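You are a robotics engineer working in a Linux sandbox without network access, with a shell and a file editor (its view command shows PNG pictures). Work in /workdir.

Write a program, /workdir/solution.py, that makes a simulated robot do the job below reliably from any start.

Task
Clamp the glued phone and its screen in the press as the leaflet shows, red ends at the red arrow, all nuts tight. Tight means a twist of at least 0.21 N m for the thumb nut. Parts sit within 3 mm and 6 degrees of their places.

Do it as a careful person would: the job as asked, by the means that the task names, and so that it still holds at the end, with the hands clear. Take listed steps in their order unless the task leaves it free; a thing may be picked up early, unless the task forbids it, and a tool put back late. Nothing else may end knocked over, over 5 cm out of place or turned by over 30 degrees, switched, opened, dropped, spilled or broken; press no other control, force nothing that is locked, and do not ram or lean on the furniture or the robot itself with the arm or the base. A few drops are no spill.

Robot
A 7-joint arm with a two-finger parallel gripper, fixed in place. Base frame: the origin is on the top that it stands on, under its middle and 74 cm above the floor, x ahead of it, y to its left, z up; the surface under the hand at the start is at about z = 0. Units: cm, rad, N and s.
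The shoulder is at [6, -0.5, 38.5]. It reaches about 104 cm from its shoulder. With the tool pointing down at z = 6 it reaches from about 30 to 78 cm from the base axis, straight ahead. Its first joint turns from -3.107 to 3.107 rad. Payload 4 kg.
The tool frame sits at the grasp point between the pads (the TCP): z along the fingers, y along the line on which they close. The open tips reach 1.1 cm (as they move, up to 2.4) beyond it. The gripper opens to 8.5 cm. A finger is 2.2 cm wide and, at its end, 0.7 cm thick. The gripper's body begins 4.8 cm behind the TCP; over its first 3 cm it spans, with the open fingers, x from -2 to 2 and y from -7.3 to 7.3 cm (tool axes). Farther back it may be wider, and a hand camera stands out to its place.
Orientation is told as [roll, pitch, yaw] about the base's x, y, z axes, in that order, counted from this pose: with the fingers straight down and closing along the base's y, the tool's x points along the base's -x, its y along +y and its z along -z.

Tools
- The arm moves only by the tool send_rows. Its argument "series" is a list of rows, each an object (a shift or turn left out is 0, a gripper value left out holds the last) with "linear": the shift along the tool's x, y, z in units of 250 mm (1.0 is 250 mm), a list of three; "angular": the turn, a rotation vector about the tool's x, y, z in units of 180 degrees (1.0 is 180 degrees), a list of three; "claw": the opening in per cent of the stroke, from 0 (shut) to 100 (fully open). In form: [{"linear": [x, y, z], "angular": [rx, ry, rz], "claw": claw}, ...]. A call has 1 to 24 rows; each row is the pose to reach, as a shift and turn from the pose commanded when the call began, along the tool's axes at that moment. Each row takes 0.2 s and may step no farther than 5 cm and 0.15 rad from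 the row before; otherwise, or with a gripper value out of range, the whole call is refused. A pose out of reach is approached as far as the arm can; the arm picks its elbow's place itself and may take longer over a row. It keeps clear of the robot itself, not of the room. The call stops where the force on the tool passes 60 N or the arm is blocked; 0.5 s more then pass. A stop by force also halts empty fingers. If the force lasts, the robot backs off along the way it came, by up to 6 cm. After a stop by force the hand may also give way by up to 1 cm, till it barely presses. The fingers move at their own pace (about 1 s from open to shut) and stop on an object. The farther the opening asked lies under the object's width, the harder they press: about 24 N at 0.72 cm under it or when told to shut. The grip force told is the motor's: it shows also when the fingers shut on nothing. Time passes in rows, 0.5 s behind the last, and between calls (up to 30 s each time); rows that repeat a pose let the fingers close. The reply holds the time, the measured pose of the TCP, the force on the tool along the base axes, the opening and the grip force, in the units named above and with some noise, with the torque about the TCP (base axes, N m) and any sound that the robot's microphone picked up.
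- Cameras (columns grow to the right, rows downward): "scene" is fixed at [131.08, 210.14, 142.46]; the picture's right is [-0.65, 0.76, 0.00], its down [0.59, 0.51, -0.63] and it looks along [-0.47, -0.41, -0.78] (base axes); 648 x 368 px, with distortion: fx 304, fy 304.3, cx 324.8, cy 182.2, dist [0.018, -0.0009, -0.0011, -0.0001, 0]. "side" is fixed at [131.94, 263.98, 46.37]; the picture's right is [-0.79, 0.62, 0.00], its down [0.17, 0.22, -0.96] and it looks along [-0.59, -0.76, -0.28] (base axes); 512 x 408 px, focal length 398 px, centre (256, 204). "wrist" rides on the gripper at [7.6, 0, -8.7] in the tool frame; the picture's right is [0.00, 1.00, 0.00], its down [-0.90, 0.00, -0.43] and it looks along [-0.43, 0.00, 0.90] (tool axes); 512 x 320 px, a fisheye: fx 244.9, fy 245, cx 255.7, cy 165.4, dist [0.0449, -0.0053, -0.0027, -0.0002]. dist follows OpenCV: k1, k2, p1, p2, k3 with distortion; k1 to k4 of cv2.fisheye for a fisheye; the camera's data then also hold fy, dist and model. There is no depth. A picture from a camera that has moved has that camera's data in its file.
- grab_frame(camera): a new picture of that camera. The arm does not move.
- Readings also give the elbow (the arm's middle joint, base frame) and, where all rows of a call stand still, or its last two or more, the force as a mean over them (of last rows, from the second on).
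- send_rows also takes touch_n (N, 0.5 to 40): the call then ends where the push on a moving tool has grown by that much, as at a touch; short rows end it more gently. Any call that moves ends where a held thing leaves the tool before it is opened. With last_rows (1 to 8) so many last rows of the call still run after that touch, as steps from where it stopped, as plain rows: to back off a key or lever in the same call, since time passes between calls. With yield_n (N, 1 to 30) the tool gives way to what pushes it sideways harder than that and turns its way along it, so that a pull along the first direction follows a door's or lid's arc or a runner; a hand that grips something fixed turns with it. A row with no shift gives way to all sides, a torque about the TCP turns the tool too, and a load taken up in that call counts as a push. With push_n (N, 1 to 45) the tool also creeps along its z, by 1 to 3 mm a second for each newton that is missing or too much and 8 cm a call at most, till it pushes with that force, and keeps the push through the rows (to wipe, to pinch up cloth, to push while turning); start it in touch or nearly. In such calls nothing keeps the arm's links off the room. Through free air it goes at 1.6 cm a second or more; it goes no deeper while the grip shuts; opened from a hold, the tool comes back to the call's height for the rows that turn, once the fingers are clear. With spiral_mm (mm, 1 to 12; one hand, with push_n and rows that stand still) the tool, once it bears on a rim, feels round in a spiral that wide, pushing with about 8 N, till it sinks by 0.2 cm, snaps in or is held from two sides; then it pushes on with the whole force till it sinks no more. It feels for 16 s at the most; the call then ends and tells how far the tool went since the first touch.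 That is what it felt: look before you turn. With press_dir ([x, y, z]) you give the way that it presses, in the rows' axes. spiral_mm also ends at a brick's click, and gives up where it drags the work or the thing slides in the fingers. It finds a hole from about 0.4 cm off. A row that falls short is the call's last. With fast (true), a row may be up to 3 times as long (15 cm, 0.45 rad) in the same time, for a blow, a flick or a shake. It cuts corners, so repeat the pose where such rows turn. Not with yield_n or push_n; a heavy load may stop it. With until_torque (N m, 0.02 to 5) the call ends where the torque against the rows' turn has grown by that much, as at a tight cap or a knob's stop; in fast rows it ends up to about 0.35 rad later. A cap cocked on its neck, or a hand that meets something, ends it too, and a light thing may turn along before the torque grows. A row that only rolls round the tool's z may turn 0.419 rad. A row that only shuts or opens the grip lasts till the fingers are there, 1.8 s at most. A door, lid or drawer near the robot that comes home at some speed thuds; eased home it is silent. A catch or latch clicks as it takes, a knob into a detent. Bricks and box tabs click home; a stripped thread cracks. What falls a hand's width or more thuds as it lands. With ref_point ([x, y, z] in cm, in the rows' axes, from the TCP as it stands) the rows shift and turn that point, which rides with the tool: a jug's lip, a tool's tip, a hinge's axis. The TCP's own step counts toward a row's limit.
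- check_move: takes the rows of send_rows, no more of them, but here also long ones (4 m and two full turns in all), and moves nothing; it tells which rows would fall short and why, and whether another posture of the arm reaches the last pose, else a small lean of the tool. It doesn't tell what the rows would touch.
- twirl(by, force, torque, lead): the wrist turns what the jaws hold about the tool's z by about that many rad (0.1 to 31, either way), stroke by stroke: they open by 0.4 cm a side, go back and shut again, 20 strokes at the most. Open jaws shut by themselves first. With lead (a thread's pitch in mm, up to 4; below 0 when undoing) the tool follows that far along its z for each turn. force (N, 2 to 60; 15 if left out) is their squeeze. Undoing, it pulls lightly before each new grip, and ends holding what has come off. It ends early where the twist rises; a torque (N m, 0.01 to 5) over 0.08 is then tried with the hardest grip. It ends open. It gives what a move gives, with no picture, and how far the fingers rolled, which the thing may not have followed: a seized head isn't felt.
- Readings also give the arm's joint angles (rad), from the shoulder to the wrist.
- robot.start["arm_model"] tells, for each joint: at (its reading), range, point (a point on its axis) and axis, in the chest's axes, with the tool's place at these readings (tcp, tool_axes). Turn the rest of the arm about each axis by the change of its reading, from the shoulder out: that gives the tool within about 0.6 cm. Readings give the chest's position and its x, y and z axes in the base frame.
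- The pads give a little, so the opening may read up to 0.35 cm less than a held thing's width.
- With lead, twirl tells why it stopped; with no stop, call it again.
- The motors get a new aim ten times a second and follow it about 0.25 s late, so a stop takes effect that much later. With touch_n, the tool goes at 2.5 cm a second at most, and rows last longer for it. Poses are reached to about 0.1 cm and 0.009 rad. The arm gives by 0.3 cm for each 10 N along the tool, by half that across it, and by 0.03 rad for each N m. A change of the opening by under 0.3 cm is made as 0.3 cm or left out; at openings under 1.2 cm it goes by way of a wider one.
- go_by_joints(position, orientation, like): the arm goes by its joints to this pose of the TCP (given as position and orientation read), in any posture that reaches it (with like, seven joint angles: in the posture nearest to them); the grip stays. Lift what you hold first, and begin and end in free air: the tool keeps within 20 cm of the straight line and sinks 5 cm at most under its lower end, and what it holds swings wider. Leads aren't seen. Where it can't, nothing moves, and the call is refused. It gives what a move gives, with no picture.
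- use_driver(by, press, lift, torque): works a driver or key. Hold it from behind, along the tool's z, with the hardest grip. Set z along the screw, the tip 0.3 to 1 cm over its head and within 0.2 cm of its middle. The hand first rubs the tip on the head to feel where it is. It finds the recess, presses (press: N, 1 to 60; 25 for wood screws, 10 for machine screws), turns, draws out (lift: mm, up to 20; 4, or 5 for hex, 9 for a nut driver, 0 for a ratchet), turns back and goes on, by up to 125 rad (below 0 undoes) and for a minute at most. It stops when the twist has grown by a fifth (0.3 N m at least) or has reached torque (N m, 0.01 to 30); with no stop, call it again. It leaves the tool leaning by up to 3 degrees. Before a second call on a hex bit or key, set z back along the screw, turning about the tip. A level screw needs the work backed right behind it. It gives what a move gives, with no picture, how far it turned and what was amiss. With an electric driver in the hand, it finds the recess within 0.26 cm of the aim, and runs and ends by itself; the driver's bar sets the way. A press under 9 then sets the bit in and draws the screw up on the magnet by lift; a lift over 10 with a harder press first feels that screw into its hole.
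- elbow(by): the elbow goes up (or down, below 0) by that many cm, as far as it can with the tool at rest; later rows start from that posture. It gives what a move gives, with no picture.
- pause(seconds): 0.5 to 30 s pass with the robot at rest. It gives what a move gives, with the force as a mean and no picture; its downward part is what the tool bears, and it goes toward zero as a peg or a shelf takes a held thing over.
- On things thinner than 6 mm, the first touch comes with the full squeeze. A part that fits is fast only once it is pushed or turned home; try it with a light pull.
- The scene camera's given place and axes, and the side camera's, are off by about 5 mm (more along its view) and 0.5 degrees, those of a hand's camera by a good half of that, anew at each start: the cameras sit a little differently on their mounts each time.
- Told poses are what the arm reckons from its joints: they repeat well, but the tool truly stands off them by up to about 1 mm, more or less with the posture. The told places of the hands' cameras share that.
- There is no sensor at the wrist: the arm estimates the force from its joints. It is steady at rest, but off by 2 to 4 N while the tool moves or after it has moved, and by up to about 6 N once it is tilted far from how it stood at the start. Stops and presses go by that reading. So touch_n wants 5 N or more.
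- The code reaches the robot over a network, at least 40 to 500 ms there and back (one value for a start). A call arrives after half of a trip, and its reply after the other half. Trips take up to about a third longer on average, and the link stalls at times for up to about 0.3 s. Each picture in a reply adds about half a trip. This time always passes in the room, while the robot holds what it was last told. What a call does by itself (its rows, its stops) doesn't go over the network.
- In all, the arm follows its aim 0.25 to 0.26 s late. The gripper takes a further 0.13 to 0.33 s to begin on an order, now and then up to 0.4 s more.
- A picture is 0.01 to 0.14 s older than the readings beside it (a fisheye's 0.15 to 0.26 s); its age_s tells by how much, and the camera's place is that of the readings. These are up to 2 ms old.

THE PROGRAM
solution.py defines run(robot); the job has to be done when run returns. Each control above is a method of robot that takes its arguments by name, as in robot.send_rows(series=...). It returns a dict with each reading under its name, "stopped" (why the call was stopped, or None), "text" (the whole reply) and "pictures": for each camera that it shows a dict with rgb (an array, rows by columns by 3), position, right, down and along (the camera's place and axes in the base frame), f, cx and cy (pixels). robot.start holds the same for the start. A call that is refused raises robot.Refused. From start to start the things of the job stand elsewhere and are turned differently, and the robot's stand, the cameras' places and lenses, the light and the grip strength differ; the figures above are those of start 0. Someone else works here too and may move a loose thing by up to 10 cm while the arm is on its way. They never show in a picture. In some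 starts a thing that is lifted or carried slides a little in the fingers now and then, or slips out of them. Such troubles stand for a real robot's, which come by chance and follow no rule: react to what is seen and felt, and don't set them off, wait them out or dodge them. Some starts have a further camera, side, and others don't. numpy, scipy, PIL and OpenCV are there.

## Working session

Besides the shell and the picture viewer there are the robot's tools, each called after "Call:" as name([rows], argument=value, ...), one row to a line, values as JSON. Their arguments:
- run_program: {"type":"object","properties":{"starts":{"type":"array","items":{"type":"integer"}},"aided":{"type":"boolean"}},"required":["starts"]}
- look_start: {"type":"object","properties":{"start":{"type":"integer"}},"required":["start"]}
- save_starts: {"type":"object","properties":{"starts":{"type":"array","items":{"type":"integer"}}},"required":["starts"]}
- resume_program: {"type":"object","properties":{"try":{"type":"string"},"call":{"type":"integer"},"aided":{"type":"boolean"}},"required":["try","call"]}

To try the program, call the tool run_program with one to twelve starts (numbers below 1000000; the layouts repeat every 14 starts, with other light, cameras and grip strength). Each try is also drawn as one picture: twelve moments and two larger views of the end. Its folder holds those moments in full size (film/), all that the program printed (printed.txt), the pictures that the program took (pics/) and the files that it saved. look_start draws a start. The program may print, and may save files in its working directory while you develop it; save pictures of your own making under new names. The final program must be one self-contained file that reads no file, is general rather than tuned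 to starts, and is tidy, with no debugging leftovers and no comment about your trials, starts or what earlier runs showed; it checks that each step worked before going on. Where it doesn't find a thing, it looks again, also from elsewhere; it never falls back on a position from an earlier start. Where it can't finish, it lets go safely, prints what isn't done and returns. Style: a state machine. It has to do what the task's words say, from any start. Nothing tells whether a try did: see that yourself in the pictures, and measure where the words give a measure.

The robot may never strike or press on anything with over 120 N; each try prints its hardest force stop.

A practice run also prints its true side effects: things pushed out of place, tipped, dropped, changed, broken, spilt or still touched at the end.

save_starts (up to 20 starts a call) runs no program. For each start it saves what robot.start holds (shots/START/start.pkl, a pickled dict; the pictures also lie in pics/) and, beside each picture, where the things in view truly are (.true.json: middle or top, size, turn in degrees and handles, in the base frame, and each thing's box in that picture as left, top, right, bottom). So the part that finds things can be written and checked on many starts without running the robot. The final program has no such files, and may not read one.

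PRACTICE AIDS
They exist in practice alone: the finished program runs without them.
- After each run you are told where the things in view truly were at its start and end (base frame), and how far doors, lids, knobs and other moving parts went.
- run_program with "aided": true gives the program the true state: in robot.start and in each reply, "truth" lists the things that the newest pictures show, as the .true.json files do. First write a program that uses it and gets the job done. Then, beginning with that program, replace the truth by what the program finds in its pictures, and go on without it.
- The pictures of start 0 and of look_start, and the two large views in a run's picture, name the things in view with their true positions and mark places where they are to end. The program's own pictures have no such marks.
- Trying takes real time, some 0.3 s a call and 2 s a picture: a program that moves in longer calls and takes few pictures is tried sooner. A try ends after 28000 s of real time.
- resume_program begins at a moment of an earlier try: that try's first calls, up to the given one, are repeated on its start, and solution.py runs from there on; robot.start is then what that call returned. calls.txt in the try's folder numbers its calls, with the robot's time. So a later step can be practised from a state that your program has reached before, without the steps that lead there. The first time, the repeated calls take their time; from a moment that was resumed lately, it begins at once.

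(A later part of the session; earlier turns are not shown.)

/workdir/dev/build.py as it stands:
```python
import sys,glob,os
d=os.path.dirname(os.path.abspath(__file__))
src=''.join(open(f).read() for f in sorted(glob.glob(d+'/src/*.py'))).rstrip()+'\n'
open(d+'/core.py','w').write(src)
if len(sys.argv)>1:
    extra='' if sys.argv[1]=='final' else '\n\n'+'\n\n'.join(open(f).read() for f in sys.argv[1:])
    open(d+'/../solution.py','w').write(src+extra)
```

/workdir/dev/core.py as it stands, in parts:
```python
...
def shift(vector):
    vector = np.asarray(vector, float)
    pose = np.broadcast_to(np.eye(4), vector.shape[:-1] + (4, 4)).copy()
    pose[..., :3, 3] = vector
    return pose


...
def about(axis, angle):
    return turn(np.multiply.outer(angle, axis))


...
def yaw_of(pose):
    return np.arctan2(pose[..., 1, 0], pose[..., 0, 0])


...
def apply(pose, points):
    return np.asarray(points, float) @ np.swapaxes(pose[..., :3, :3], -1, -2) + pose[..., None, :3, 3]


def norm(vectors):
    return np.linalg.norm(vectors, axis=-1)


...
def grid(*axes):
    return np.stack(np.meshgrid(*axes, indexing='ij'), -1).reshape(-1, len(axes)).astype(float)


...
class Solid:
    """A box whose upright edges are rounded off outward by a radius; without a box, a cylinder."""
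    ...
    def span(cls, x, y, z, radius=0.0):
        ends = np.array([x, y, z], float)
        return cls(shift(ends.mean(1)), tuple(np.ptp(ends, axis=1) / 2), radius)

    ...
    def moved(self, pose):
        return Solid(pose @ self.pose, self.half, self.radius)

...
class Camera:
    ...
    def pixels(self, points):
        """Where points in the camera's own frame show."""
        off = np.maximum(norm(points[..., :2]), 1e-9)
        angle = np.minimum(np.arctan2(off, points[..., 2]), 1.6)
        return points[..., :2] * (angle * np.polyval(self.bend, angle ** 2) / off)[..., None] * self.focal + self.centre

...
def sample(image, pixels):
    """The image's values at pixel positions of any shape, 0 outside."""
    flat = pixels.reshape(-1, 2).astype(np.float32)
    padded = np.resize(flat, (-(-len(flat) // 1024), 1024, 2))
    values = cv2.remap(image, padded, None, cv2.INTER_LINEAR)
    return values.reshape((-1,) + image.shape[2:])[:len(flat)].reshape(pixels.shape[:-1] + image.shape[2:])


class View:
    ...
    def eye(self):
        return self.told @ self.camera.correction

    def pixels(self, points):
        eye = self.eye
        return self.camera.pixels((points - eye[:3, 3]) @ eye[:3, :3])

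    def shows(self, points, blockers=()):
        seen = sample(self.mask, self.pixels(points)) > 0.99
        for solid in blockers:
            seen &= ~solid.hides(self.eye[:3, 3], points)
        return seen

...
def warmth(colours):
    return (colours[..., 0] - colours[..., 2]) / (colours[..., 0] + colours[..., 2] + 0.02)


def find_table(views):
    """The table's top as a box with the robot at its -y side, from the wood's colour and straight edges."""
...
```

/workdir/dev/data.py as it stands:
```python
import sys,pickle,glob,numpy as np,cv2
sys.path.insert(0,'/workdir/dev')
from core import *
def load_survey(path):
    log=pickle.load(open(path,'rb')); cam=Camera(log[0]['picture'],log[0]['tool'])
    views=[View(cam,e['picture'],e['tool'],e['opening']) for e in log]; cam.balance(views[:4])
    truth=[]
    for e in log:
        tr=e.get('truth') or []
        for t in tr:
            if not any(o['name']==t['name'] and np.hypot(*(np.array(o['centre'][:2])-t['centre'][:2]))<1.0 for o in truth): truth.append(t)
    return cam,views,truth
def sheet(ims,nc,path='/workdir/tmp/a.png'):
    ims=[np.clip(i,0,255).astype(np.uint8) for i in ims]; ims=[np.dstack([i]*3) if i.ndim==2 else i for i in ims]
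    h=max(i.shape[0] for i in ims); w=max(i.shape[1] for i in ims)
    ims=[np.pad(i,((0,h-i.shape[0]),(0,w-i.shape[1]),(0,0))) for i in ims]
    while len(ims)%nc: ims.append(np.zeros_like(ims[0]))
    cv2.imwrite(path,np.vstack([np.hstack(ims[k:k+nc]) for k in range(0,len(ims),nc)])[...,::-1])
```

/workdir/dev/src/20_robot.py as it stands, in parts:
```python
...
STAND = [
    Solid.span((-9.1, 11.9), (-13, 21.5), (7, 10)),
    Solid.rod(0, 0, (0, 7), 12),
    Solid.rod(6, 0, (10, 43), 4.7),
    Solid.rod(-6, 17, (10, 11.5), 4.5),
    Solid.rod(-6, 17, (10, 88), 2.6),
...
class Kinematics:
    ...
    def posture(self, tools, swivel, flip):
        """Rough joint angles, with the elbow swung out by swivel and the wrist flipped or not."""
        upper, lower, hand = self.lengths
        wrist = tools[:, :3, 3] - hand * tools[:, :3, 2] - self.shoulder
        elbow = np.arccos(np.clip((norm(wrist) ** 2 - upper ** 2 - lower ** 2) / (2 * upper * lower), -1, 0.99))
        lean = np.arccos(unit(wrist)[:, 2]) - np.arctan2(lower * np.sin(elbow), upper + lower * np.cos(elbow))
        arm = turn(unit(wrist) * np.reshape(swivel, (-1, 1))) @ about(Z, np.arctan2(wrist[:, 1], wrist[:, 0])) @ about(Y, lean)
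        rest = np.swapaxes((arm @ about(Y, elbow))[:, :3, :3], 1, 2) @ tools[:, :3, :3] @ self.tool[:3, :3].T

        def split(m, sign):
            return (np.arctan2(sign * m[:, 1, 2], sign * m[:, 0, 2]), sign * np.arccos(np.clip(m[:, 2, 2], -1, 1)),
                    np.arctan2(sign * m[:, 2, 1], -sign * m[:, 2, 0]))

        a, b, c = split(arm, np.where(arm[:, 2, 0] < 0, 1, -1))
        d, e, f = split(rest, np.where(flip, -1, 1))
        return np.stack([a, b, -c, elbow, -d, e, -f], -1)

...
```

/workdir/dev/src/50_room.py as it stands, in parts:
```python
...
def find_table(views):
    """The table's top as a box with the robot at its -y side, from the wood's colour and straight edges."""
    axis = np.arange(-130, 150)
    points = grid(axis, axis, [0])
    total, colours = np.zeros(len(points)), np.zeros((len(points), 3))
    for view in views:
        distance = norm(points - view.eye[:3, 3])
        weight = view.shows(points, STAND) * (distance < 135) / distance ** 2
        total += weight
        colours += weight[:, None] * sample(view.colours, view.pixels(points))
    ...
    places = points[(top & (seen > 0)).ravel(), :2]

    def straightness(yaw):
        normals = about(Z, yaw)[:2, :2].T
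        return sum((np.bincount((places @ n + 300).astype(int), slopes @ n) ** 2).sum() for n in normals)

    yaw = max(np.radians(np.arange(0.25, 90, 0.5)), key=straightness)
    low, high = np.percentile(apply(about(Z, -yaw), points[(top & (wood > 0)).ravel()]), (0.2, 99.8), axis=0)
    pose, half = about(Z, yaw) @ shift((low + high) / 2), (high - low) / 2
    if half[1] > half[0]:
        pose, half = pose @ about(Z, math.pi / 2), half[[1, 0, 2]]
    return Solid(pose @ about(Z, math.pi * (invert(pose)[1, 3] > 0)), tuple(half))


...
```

View /workdir/tmp/a.png

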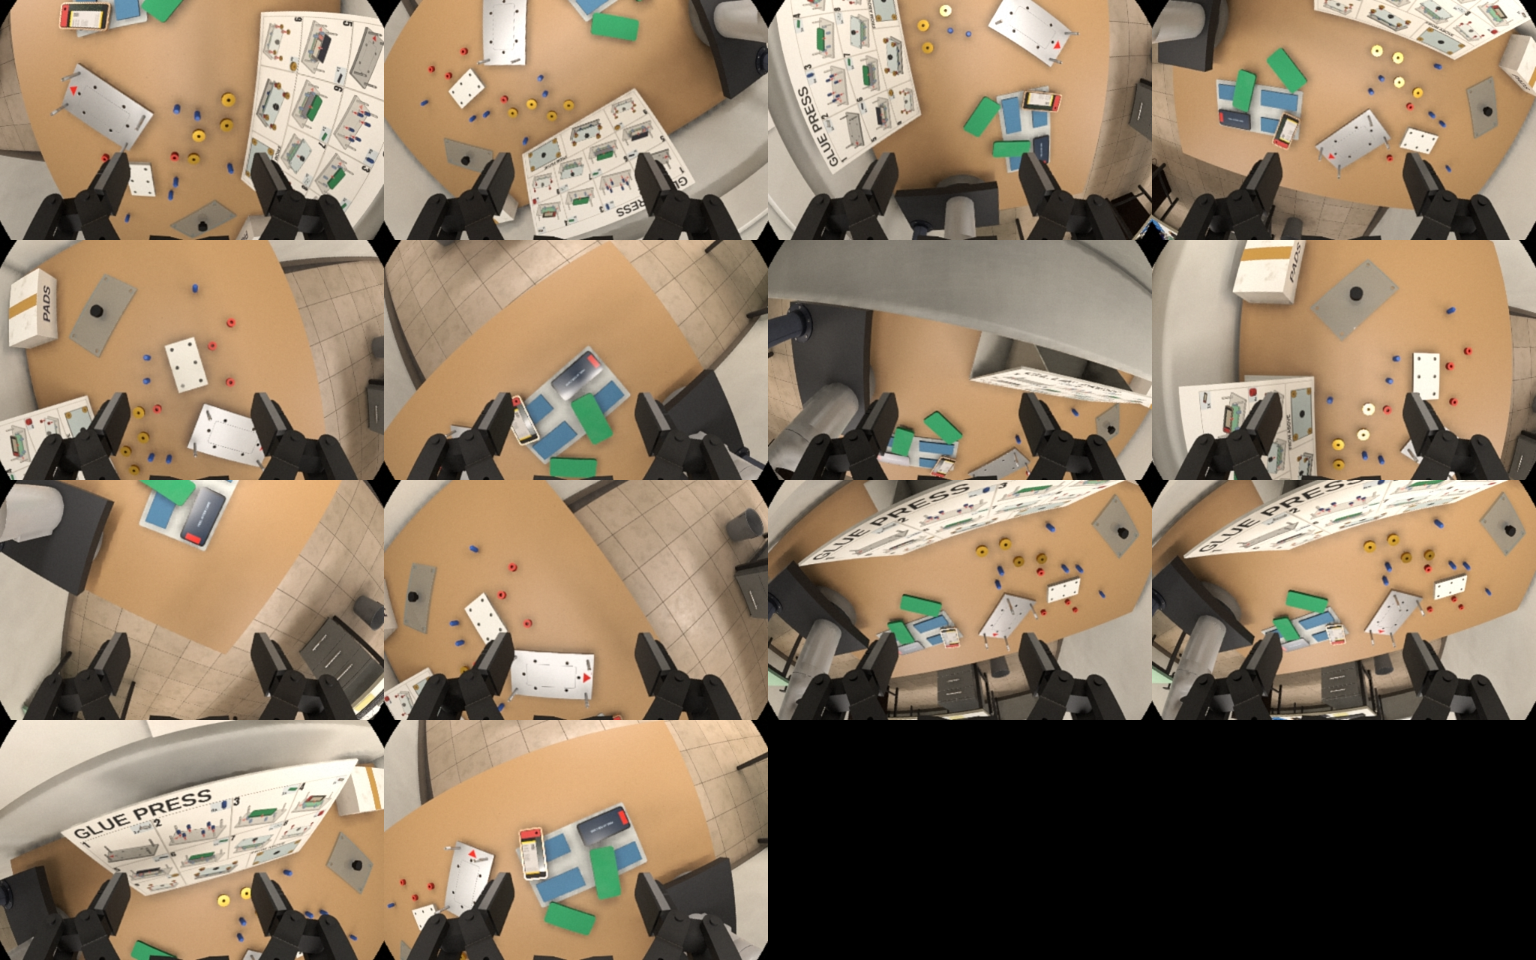

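```bash
cd /workdir; python3 - <<'E'
p='dev/src/20_robot.py'; s=open(p).read()
s=s.replace("split(arm, np.where(arm[:, 2, 0] < 0, 1, -1))","split(arm, 1)")
open(p,'w').write(s)
E
python3 dev/build.py
cat > tmp/t3.py <<'E'
from data import *
for path in sorted(glob.glob('/workdir/runs/01[01]_start*/survey.pkl')):
    cam,views,truth=load_survey(path); vs=views[:4]
    t=find_table(vs); out=[]
    for k in range(4):
        frame=t.pose@about(Z,k*math.pi/2); a,b=t.half[k%2],t.half[1-k%2]
        pts=apply(frame,grid(a+np.arange(4,14,2),np.arange(-b,b,2),[0]))
        w=np.concatenate([warmth(sample(v.colours,v.pixels(pts)))[v.shows(pts,STAND)] for v in vs])
        out.append((len(w),*np.percentile(w,[25,50,75]).round(2).tolist()) if len(w) else None)
    print(path.split('/')[-2],round(np.degrees(yaw_of(t.pose))),*out)
E
./py tmp/t3.py
```

```text
010_start0 -135 (279, 0.03, 0.03, 0.04) (491, 0.02, 0.03, 0.04) (21, 0.14, 0.15, 0.16) (194, 0.15, 0.16, 0.17)
010_start1 -135 (223, 0.03, 0.04, 0.04) (640, 0.02, 0.03, 0.04) (22, 0.14, 0.14, 0.15) (185, 0.13, 0.15, 0.16)
010_start10 0 (62, 0.02, 0.02, 0.02) (487, -0.0, 0.02, 0.03) (127, 0.03, 0.05, 0.13) (388, 0.07, 0.1, 0.11)
010_start11 -135 (178, 0.03, 0.03, 0.04) (444, 0.02, 0.03, 0.04) (85, 0.02, 0.03, 0.12) (371, 0.1, 0.11, 0.11)
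010_start2 -135 (1, 0.04, 0.04, 0.04) (198, -0.02, -0.0, 0.03) (106, 0.12, 0.12, 0.13) (735, 0.09, 0.1, 0.11)
010_start3 0 None (506, -0.02, 0.0, 0.02) (213, 0.12, 0.13, 0.14) (382, 0.03, 0.11, 0.12)
010_start5 -135 (13, 0.05, 0.06, 0.08) (207, -0.01, -0.0, 0.01) (257, 0.13, 0.14, 0.14) (533, 0.09, 0.11, 0.12)
010_start6 -45 (268, -0.0, 0.0, 0.01) (366, -0.01, -0.0, 0.01) (85, -0.0, 0.0, 0.01) (358, 0.0, 0.08, 0.09)
010_start7 0 (221, 0.01, 0.01, 0.01) (225, 0.0, 0.01, 0.01) (32, 0.0, 0.01, 0.01) (591, 0.04, 0.06, 0.08)
010_start8 0 None (504, -0.0, 0.0, 0.02) (181, 0.12, 0.12, 0.13) (381, 0.02, 0.1, 0.11)
010_start9 -135 (137, 0.02, 0.03, 0.03) (229, 0.01, 0.02, 0.04) (177, 0.03, 0.03, 0.12) (434, 0.09, 0.11, 0.12)
011_start12 -45 (38, 0.02, 0.02, 0.02) (537, 0.0, 0.02, 0.02) (241, 0.1, 0.11, 0.11) (233, 0.02, 0.08, 0.1)
011_start13 179 (88, 0.12, 0.12, 0.13) (313, 0.11, 0.12, 0.16) (143, 0.03, 0.03, 0.04) (443, 0.02, 0.03, 0.03)
011_start16 -135 (3, 0.14, 0.23, 0.24) (192, -0.02, -0.0, 0.03) (61, 0.13, 0.14, 0.14) (774, 0.1, 0.12, 0.13)
011_start19 -135 (286, 0.02, 0.03, 0.03) (480, 0.01, 0.02, 0.03) (61, 0.11, 0.11, 0.11) (229, 0.03, 0.13, 0.14)
011_start21 0 (118, 0.04, 0.04, 0.04) (166, 0.03, 0.03, 0.05) None (763, 0.06, 0.13, 0.15)
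011_start28 -135 (6, 0.01, 0.04, 0.1) (170, 0.0, 0.01, 0.02) (36, 0.13, 0.14, 0.14) (778, 0.1, 0.11, 0.12)
011_start29 -135 (33, 0.03, 0.04, 0.25) (220, -0.05, -0.04, 0.05) (73, 0.13, 0.14, 0.14) (781, 0.1, 0.12, 0.13)
011_start4 0 None (517, 0.0, 0.01, 0.02) (168, 0.11, 0.11, 0.12) (337, 0.02, 0.1, 0.11)
```

```bash
cd /workdir; python3 - <<'E'
p='dev/src/50_room.py'; s=open(p).read()
s=s.replace('''"""The table's top as a box with the robot at its -y side, from the wood's colour and straight edges."""''','''"""The table's top, from the wood's colour and its straight edges."""''')
i=s.index("    pose, half = about(Z, yaw) @ shift")
s=s[:i]+'''    return Solid(about(Z, yaw) @ shift((low + high) / 2), tuple((high - low) / 2))


def find_walls(table, views):
    """A wall is taken to stand at each edge of the table beyond which the brownish floor does not show."""
    walls = []
    for side in range(4):
        frame, edge, length = table.pose @ about(Z, side * math.pi / 2), table.half[side % 2], table.half[1 - side % 2]
        beyond = apply(frame, grid(edge + np.arange(4, 14, 2), np.arange(-length, length, 2), [0]))
        seen = np.concatenate([warmth(sample(view.colours, view.pixels(beyond)))[view.shows(beyond, STAND)] for view in views])
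        if len(seen) < 100 or (seen > 0.07).mean() < 0.3:
            walls.append(Solid.span((edge - 2, 300), (-300, 300), (-50, 150)).moved(frame))
    return walls


'''
open(p,'w').write(s)
E
python3 dev/build.py
cat > tmp/t4.py <<'E'
from data import *
import sys
ims=[]
for name in sys.argv[1:]:
    cam,views,truth=load_survey(f'/workdir/runs/{name}/survey.pkl')
    t=find_table(views[:4]); 
    if t.half[1]>t.half[0]: t=Solid(t.pose@about(Z,math.pi/2),(t.half[1],t.half[0],0))
    ax,ay=np.arange(-66,66,.25),np.arange(-38,38,.25); pts=apply(t.pose,grid(ax,ay,[1.2]))
    w=np.array([v.shows(pts,STAND)*((v.eye[2,3]-1)/norm(pts-v.eye[:3,3])**3)**2 for v in views]); col=np.array([sample(v.colours,v.pixels(pts)) for v in views])
    col=(col*w[...,None]).sum(0)/(w.sum(0)[:,None]+1e-20); im=np.ascontiguousarray(col.reshape(len(ax),-1,3).transpose(1,0,2)[::-1]*150); cv2.putText(im,name,(5,15),0,.5,(255,0,255),1); ims.append(im)
sheet(ims,3)
E
./py tmp/t4.py 011_start{4,12,16,28,29,19,21} 010_start{0,6,8,9,11}
```

```text
(no output)
```

View /workdir/tmp/a.png

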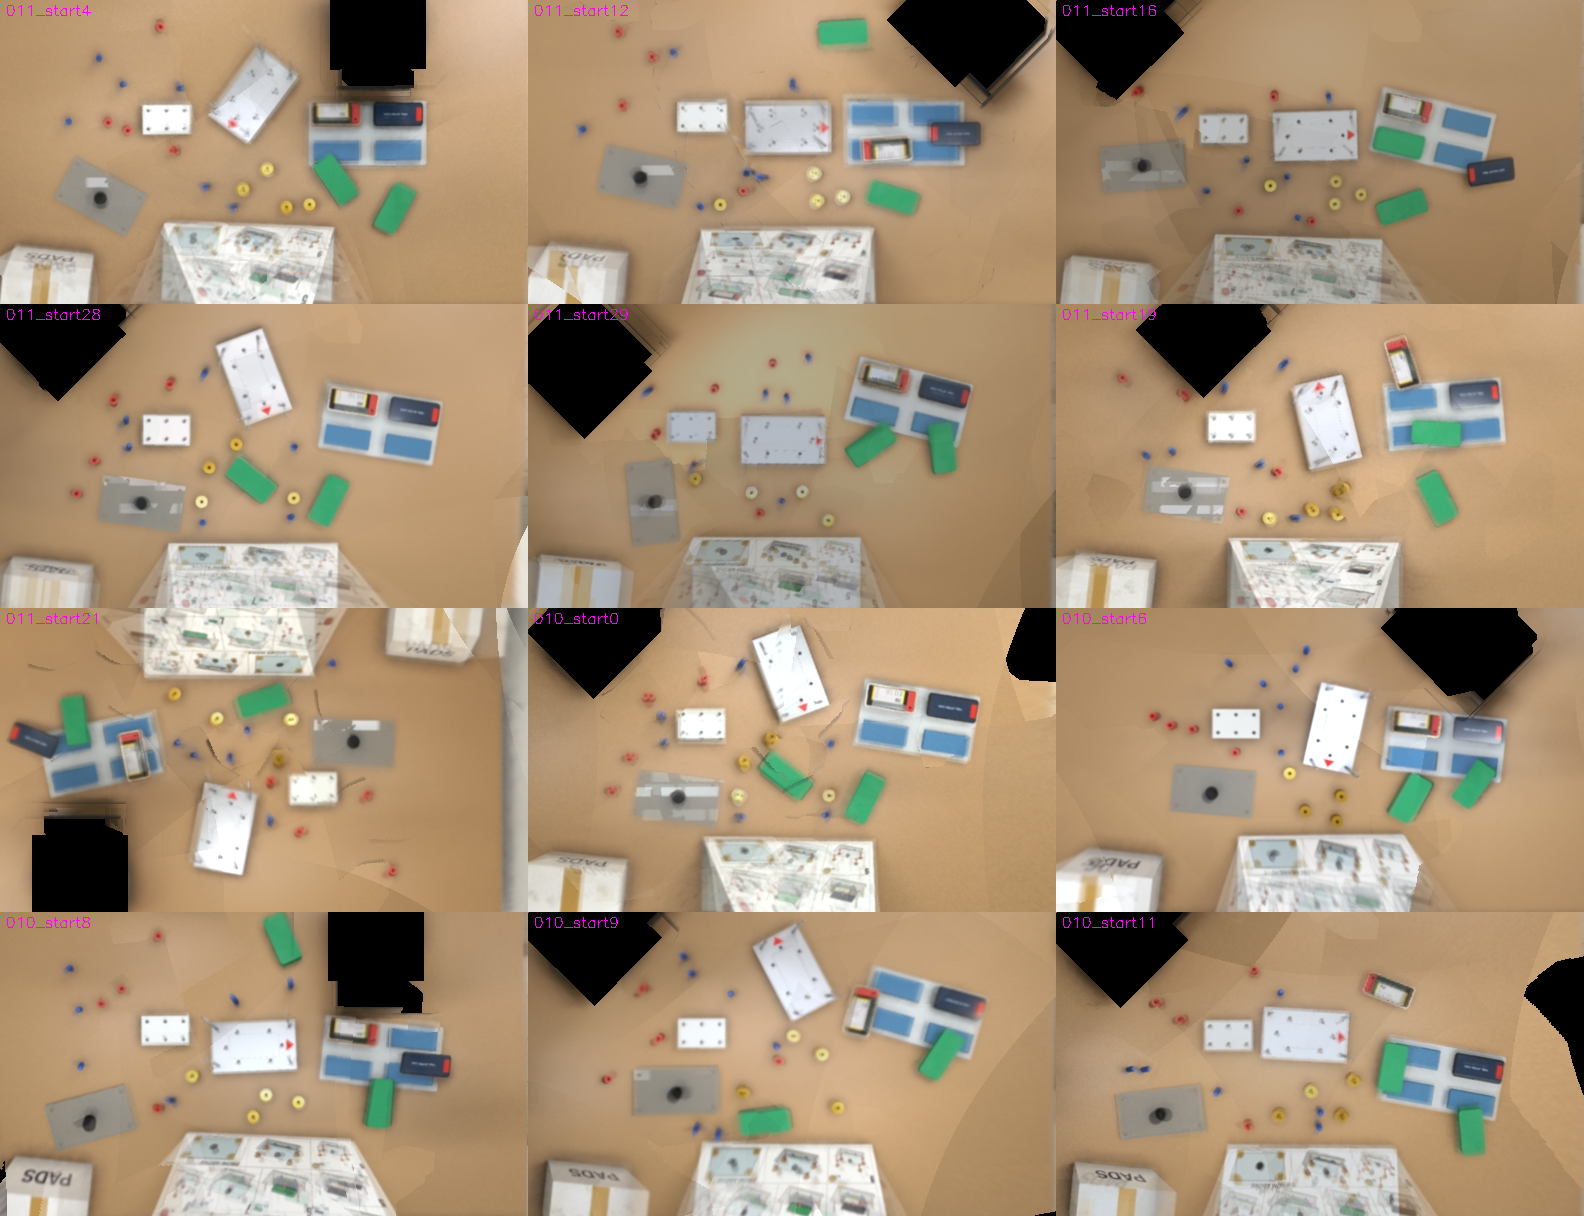

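```bash
cd /workdir; cat > tmp/t5.py <<'E'
from data import *
rows=[]; names=['glued phone','new screen','thumb nut','stop peg','spring bush','clear press plate','press base']
cols={n:[] for n in names}
for path in [f'/workdir/runs/{n}/survey.pkl' for n in '011_start4 011_start12 011_start13 011_start16 011_start28 011_start29 011_start19 011_start21 010_start0 010_start6 010_start7 010_start10'.split()]:
    cam,views,truth=load_survey(path); row=[]
    for n in names:
        ts=[t for t in truth if t['name']==n]
        best=sorted([(norm(np.array(t['centre'])-v.eye[:3,3]),i,j) for j,t in enumerate(ts) for i,v in enumerate(views) if v.shows(np.array([t['centre']]),STAND)[0]])
        for d,i,j in (best[0],best[min(2,len(best)-1)]):
            v=views[i]; p=v.pixels(np.array(ts[j]['centre'])); s=int(245/d*(ts[j]['size'][0]/2+2))
            row.append(cv2.resize(cv2.getRectSubPix(v.colours*150,(2*s,2*s),tuple(map(float,p))),(112,112),interpolation=cv2.INTER_CUBIC))
    rows+=row
sheet(rows,14)
E
./py tmp/t5.py
```

```text
Traceback (most recent call last):
  File "/workdir/tmp/t5.py", line 9, in <module>
    for d,i,j in (best[0],best[min(2,len(best)-1)]):
                  ~~~~^^^
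IndexError: list index out of range
```

View /workdir/tmp/a.png

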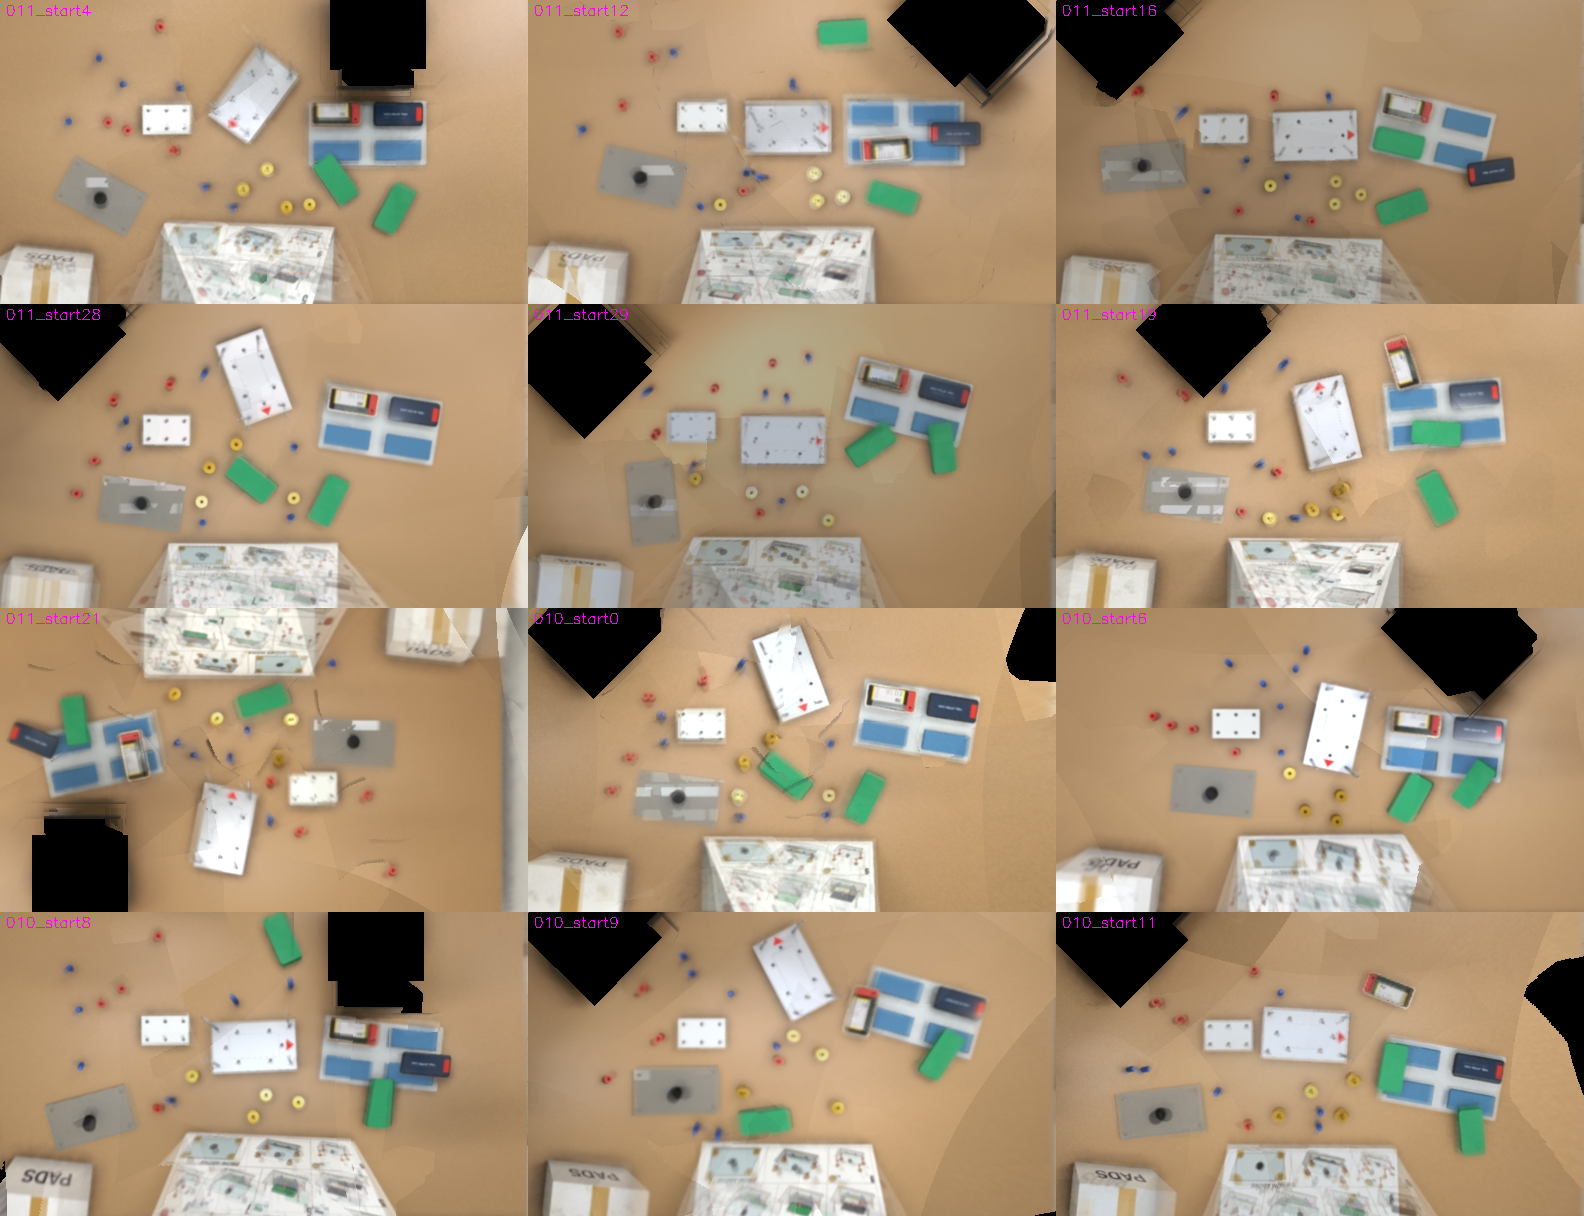

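```bash
cd /workdir && ls && ls dev dev/src && wc -l dev/src/*.py && cat dev/src/00_head.py dev/src/10_geometry.py dev/src/20_robot.py
```

```text
dev
pics
py
runs
shots
solution.py
start0
tmp
dev:
base.py
build.py
cam.py
collect1.py
core.py
data.py
kin.py
layouts.py
mock.py
mont.py
src

dev/src:
00_head.py
10_geometry.py
20_robot.py
30_arm.py
40_camera.py
50_room.py
   23 dev/src/00_head.py
  122 dev/src/10_geometry.py
  137 dev/src/20_robot.py
  123 dev/src/30_arm.py
   92 dev/src/40_camera.py
   52 dev/src/50_room.py
  549 total
"""Clamps a glued phone and its screen in the repair press, in the leaflet's order.

The wrist camera surveys the table and measures every part before it is taken and before it
is set down. Lengths are in cm, angles in rad, and poses are 4 x 4 matrices in the base frame.
"""
import heapq
import itertools
import math
from dataclasses import dataclass, field
from functools import cached_property

import cv2
import numpy as np
from scipy.spatial.transform import Rotation

X, Y, Z = np.eye(3)
SIGNS = np.array(list(itertools.product((-1, 1), repeat=3)))


class Trouble(Exception):
    """A step did not work out; the state machine decides how to go on."""


# ---------------------------------------------------------------------------- geometry

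def shift(vector):
    vector = np.asarray(vector, float)
    pose = np.broadcast_to(np.eye(4), vector.shape[:-1] + (4, 4)).copy()
    pose[..., :3, 3] = vector
    return pose


def turn(vector):
    vector = np.asarray(vector, float)
    pose = shift(np.zeros_like(vector))
    pose[..., :3, :3] = Rotation.from_rotvec(vector.reshape(-1, 3)).as_matrix().reshape(vector.shape + (3,))
    return pose


def about(axis, angle):
    return turn(np.multiply.outer(angle, axis))


def level(x, y, z, yaw):
    return shift([x, y, z]) @ about(Z, yaw)


def yaw_of(pose):
    return np.arctan2(pose[..., 1, 0], pose[..., 0, 0])


def tilt_of(pose):
    """The angle between the pose's z axis and the vertical, either way up."""
    return np.arccos(np.clip(np.abs(pose[..., 2, 2]), 0, 1))


def rotation_of(pose):
    return Rotation.from_matrix(pose[..., :3, :3].reshape(-1, 3, 3)).as_rotvec().reshape(pose.shape[:-2] + (3,))


def invert(pose):
    return np.linalg.inv(pose)


def apply(pose, points):
    return np.asarray(points, float) @ np.swapaxes(pose[..., :3, :3], -1, -2) + pose[..., None, :3, 3]


def norm(vectors):
    return np.linalg.norm(vectors, axis=-1)


def unit(vectors):
    return vectors / np.maximum(norm(vectors), 1e-9)[..., None]


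def apart(a, b):
    """The level distance between two poses."""
    return norm(a[..., :2, 3] - b[..., :2, 3])


def between(a, b, fractions):
    """Poses on the straight way from a to b."""
    moved = shift(np.multiply.outer(fractions, b[:3, 3] - a[:3, 3]))
    return moved @ a @ about(rotation_of(invert(a) @ b), fractions)


def grid(*axes):
    return np.stack(np.meshgrid(*axes, indexing='ij'), -1).reshape(-1, len(axes)).astype(float)


DOWNWARD = about(X, math.pi)


@dataclass
class Solid:
    """A box whose upright edges are rounded off outward by a radius; without a box, a cylinder."""
    pose: np.ndarray
    half: tuple
    radius: float = 0.0

    @classmethod
    def span(cls, x, y, z, radius=0.0):
        ends = np.array([x, y, z], float)
        return cls(shift(ends.mean(1)), tuple(np.ptp(ends, axis=1) / 2), radius)

    @classmethod
    def rod(cls, x, y, z, radius):
        return cls.span((x, x), (y, y), z, radius)

    def moved(self, pose):
        return Solid(pose @ self.pose, self.half, self.radius)

    @property
    def extent(self):
        return np.array(self.half) + (self.radius, self.radius, 0)

    def corners(self):
        return apply(self.pose, SIGNS * self.extent)

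    def beads(self, spacing):
        """Points along the upright edges and the rims, as rows of x, y, z and radius."""
        half = np.array(self.half) if self.radius < 1.2 else self.extent * (0.8, 0.8, 1)
        radius = self.radius if self.radius < 1.2 else 0.0
        half[2] = max(half[2] - radius * 0.7, 0)
        points = grid(*(np.linspace(-h, h, math.ceil(2 * h / spacing) + 1) for h in half))
        points = points[(np.abs(points) > half - 1e-6).sum(1) >= 2]
        return np.c_[apply(self.pose, points), np.full(len(points), radius)]

    def distance(self, points):
        """From points to the surface, below 0 inside."""
        out = np.abs((points - self.pose[:3, 3]) @ self.pose[:3, :3]) - self.half
        x, y, z = out[..., 0], out[..., 1], out[..., 2]
        side = np.hypot(np.maximum(x, 0), np.maximum(y, 0)) + np.minimum(np.maximum(x, y), 0) - self.radius
        return np.hypot(np.maximum(side, 0), np.maximum(z, 0)) + np.minimum(np.maximum(side, z), 0)

    def hides(self, eye, points):
        """Whether the solid lies between the eye and each point."""
        origin = (eye - self.pose[:3, 3]) @ self.pose[:3, :3]
        way = (points - eye) @ self.pose[:3, :3] + 1e-9
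        near, far = (-self.extent - origin) / way, (self.extent - origin) / way
        enter, leave = np.minimum(near, far).max(-1), np.maximum(near, far).min(-1)
        return (enter < leave) & (enter < 1) & (leave > 0)


# ---------------------------------------------------------------------------- the robot's body

STROKE = 8.52
STAND = [
    Solid.span((-9.1, 11.9), (-13, 21.5), (7, 10)),
    Solid.rod(0, 0, (0, 7), 12),
    Solid.rod(6, 0, (10, 43), 4.7),
    Solid.rod(-6, 17, (10, 11.5), 4.5),
    Solid.rod(-6, 17, (10, 88), 2.6),
    Solid.rod(-3.5, 19, (77, 89), 7),
]


def tip_reach(opening):
    """How far the finger tips stand out beyond the TCP."""
    return float(np.interp(opening, (0, 1.72, 3.44, 5.12, 6.85, 8.53), (2.39, 2.4, 2.31, 2.06, 1.68, 1.08)))


def finger_solids(opening):
    inner, tip = opening / 2, tip_reach(opening)
    links = [(1.1, inner, inner + 0.7, tip - 3.75, tip),
             (0.8, inner, inner + 1.3, tip - 4.0, tip - 0.55),
             (1.55, inner, inner + 2.0, tip - 5.0, tip - 3.7),
             (2.0, inner * 0.8, min(7.7, inner + 3.6), tip - 6.0, tip - 4.3),
             (2.0, inner * 0.5, min(7.7, inner + 5.0), -5.6, tip - 5.6)]
    return [Solid.span((-x, x), (side * y0, side * y1), (z0, z1)) for x, y0, y1, z0, z1 in links for side in (-1, 1)]


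PALM = [
    Solid.span((-2.2, 2.2), (-7.5, 7.5), (-10.5, -5.0)),
    Solid.rod(0, 0, (-18, -8.5), 4.5),
    Solid.span((-6.0, -3), (-2.2, 2.2), (-12.7, -8.3)),
    Solid.span((3.7, 10.4), (-2.3, 2.3), (-13.2, -8.2)),
    Solid.span((3.5, 8.6), (-5, 5), (-17.8, -13.9)),
]


class Kinematics:
    """The seven joints as screws, with a shoulder-elbow-wrist formula to start the solving from."""

    def __init__(self, start):
        model = start['arm_model']
        chest = shift(start['chest position'])
        chest[:3, :3] = Rotation.from_matrix(np.array(start['chest axes']).T).as_matrix()
        tool = shift(model['tcp'])
        tool[:3, :3] = Rotation.from_matrix(np.array(model['tool_axes']).T).as_matrix()
        self.low, self.high = np.array(model['range']).T
        self.axes, self.points = unit(np.array(model['axis'])) @ chest[:3, :3].T, apply(chest, model['point'])
        self.tool = chest @ tool
        self.tool, self.axes, self.points = self.forward(-np.array(model['at']))
        self.shoulder = np.r_[self.points[0, :2], self.points[1, 2]]
        self.lengths = np.diff([*self.points[1::2, 2], self.tool[2, 3]])

    def forward(self, joints):
        """The tool's pose, and each joint's axis and a point on it."""
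        pose, axes, points = shift(np.zeros(joints.shape[:-1] + (3,))), [], []
        for axis, point, angle in zip(self.axes, self.points, np.moveaxis(joints, -1, 0)):
            axes.append(pose[..., :3, :3] @ axis)
            points.append(pose[..., :3, :3] @ point + pose[..., :3, 3])
            screw = np.zeros((4, 4))
            screw[:3, :3] = np.cross(np.eye(3), axis)
            screw[:3, 3] = np.cross(point, axis)
            angle = np.asarray(angle)[..., None, None]
            pose = pose @ (np.eye(4) + np.sin(angle) * screw + (1 - np.cos(angle)) * (screw @ screw))
        return pose @ self.tool, np.stack(axes, -2), np.stack(points, -2)

    def posture(self, tools, swivel, flip):
        """Rough joint angles, with the elbow swung out by swivel and the wrist flipped or not."""
        upper, lower, hand = self.lengths
        wrist = tools[:, :3, 3] - hand * tools[:, :3, 2] - self.shoulder
        elbow = np.arccos(np.clip((norm(wrist) ** 2 - upper ** 2 - lower ** 2) / (2 * upper * lower), -1, 0.99))
        lean = np.arccos(unit(wrist)[:, 2]) - np.arctan2(lower * np.sin(elbow), upper + lower * np.cos(elbow))
        arm = turn(unit(wrist) * np.reshape(swivel, (-1, 1))) @ about(Z, np.arctan2(wrist[:, 1], wrist[:, 0])) @ about(Y, lean)
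        rest = np.swapaxes((arm @ about(Y, elbow))[:, :3, :3], 1, 2) @ tools[:, :3, :3] @ self.tool[:3, :3].T

        def split(m, sign):
            return (np.arctan2(sign * m[:, 1, 2], sign * m[:, 0, 2]), sign * np.arccos(np.clip(m[:, 2, 2], -1, 1)),
                    np.arctan2(sign * m[:, 2, 1], -sign * m[:, 2, 0]))

        a, b, c = split(arm, 1)
        d, e, f = split(rest, np.where(flip, -1, 1))
        return np.stack([a, b, -c, elbow, -d, e, -f], -1)

    def solve(self, tools, joints, steps=4, spare=0.05):
        """Joint angles for the tool poses, starting from those given, and which of them reach."""
        for step in range(steps + 1):
            joints = np.clip(joints, self.low + spare, self.high - spare)
            poses, axes, points = self.forward(joints)
            error = np.concatenate([tools[..., :3, 3] - poses[..., :3, 3], 30 * rotation_of(tools @ invert(poses))], -1)
            if step < steps:
                columns = np.concatenate([np.cross(axes, poses[..., None, :3, 3] - points), 30 * axes], -1)
                gram = np.swapaxes(columns, -1, -2) @ columns + np.eye(6)
                change = (columns @ np.linalg.solve(gram, error[..., None]))[..., 0]
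                joints = joints + change / np.maximum(1, np.abs(change).max(-1, keepdims=True) / 0.4)
        return joints, norm(error) < 0.15

    def beads(self, joints):
        """Spheres that cover the upper arm, the forearm and the wrist."""
        tools, _, points = self.forward(joints)
        knots = np.stack([points[..., 1, :], points[..., 3, :], points[..., 5, :], tools[..., :3, 3] - 18 * tools[..., :3, 2]], -2)
        places = np.r_[np.linspace(0.45, 1, 6), np.linspace(1, 2, 8)[1:], np.linspace(2, 3, 4)[1:]]
        radii = np.interp(places, (0.45, 1, 1.4, 2, 3), (5.5, 7.5, 5.2, 6.2, 4.8))
        return np.maximum(1 - np.abs(places[:, None] - np.arange(4)), 0) @ knots, radii


class Space:
    """Tells how near the hand, with what it holds, and the arm come to the things around."""

    def __init__(self, kinematics, solids, opening, load=()):
        self.kinematics, self.solids = kinematics, solids
        self.hand = finger_solids(opening) + PALM + list(load)
        self.hand_beads = np.vstack([solid.beads(2.5) for solid in self.hand])
        self.thin = np.vstack([solid.beads(0.8 if solid.radius else 4) for solid in solids if max(solid.half) < 25])

    def hand_gap(self, tools, far=4.0):
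        """The least distance, up to far, for each tool pose."""
        gaps = np.full(len(tools), far)
        centres = tools[:, :3, 3] - 5 * tools[:, :3, 2]
        beads = apply(tools, self.hand_beads[:, :3])
        for solid in self.solids:
            near = solid.distance(centres) < 17 + far
            if near.any() and solid.extent[:2].max() > 1.2:
                gaps[near] = np.minimum(gaps[near], (solid.distance(beads[near]) - self.hand_beads[:, 3]).min(1))
        index, bead = np.nonzero(norm(centres[:, None] - self.thin[:, :3]) < 17 + far)
        local = np.einsum('nji,nj->ni', tools[index, :3, :3], self.thin[bead, :3] - tools[index, :3, 3])
        for solid in self.hand:
            np.minimum.at(gaps, index, solid.distance(local) - self.thin[bead, 3])
        return gaps

    def arm_gap(self, joints):
        beads, radii = self.kinematics.beads(joints)
        return np.min([(solid.distance(beads) - radii).min(-1) for solid in self.solids if max(solid.half) > 1.2], axis=0)

    def gap(self, joints):
        return np.minimum(self.hand_gap(self.kinematics.forward(joints)[0]), self.arm_gap(joints))
```

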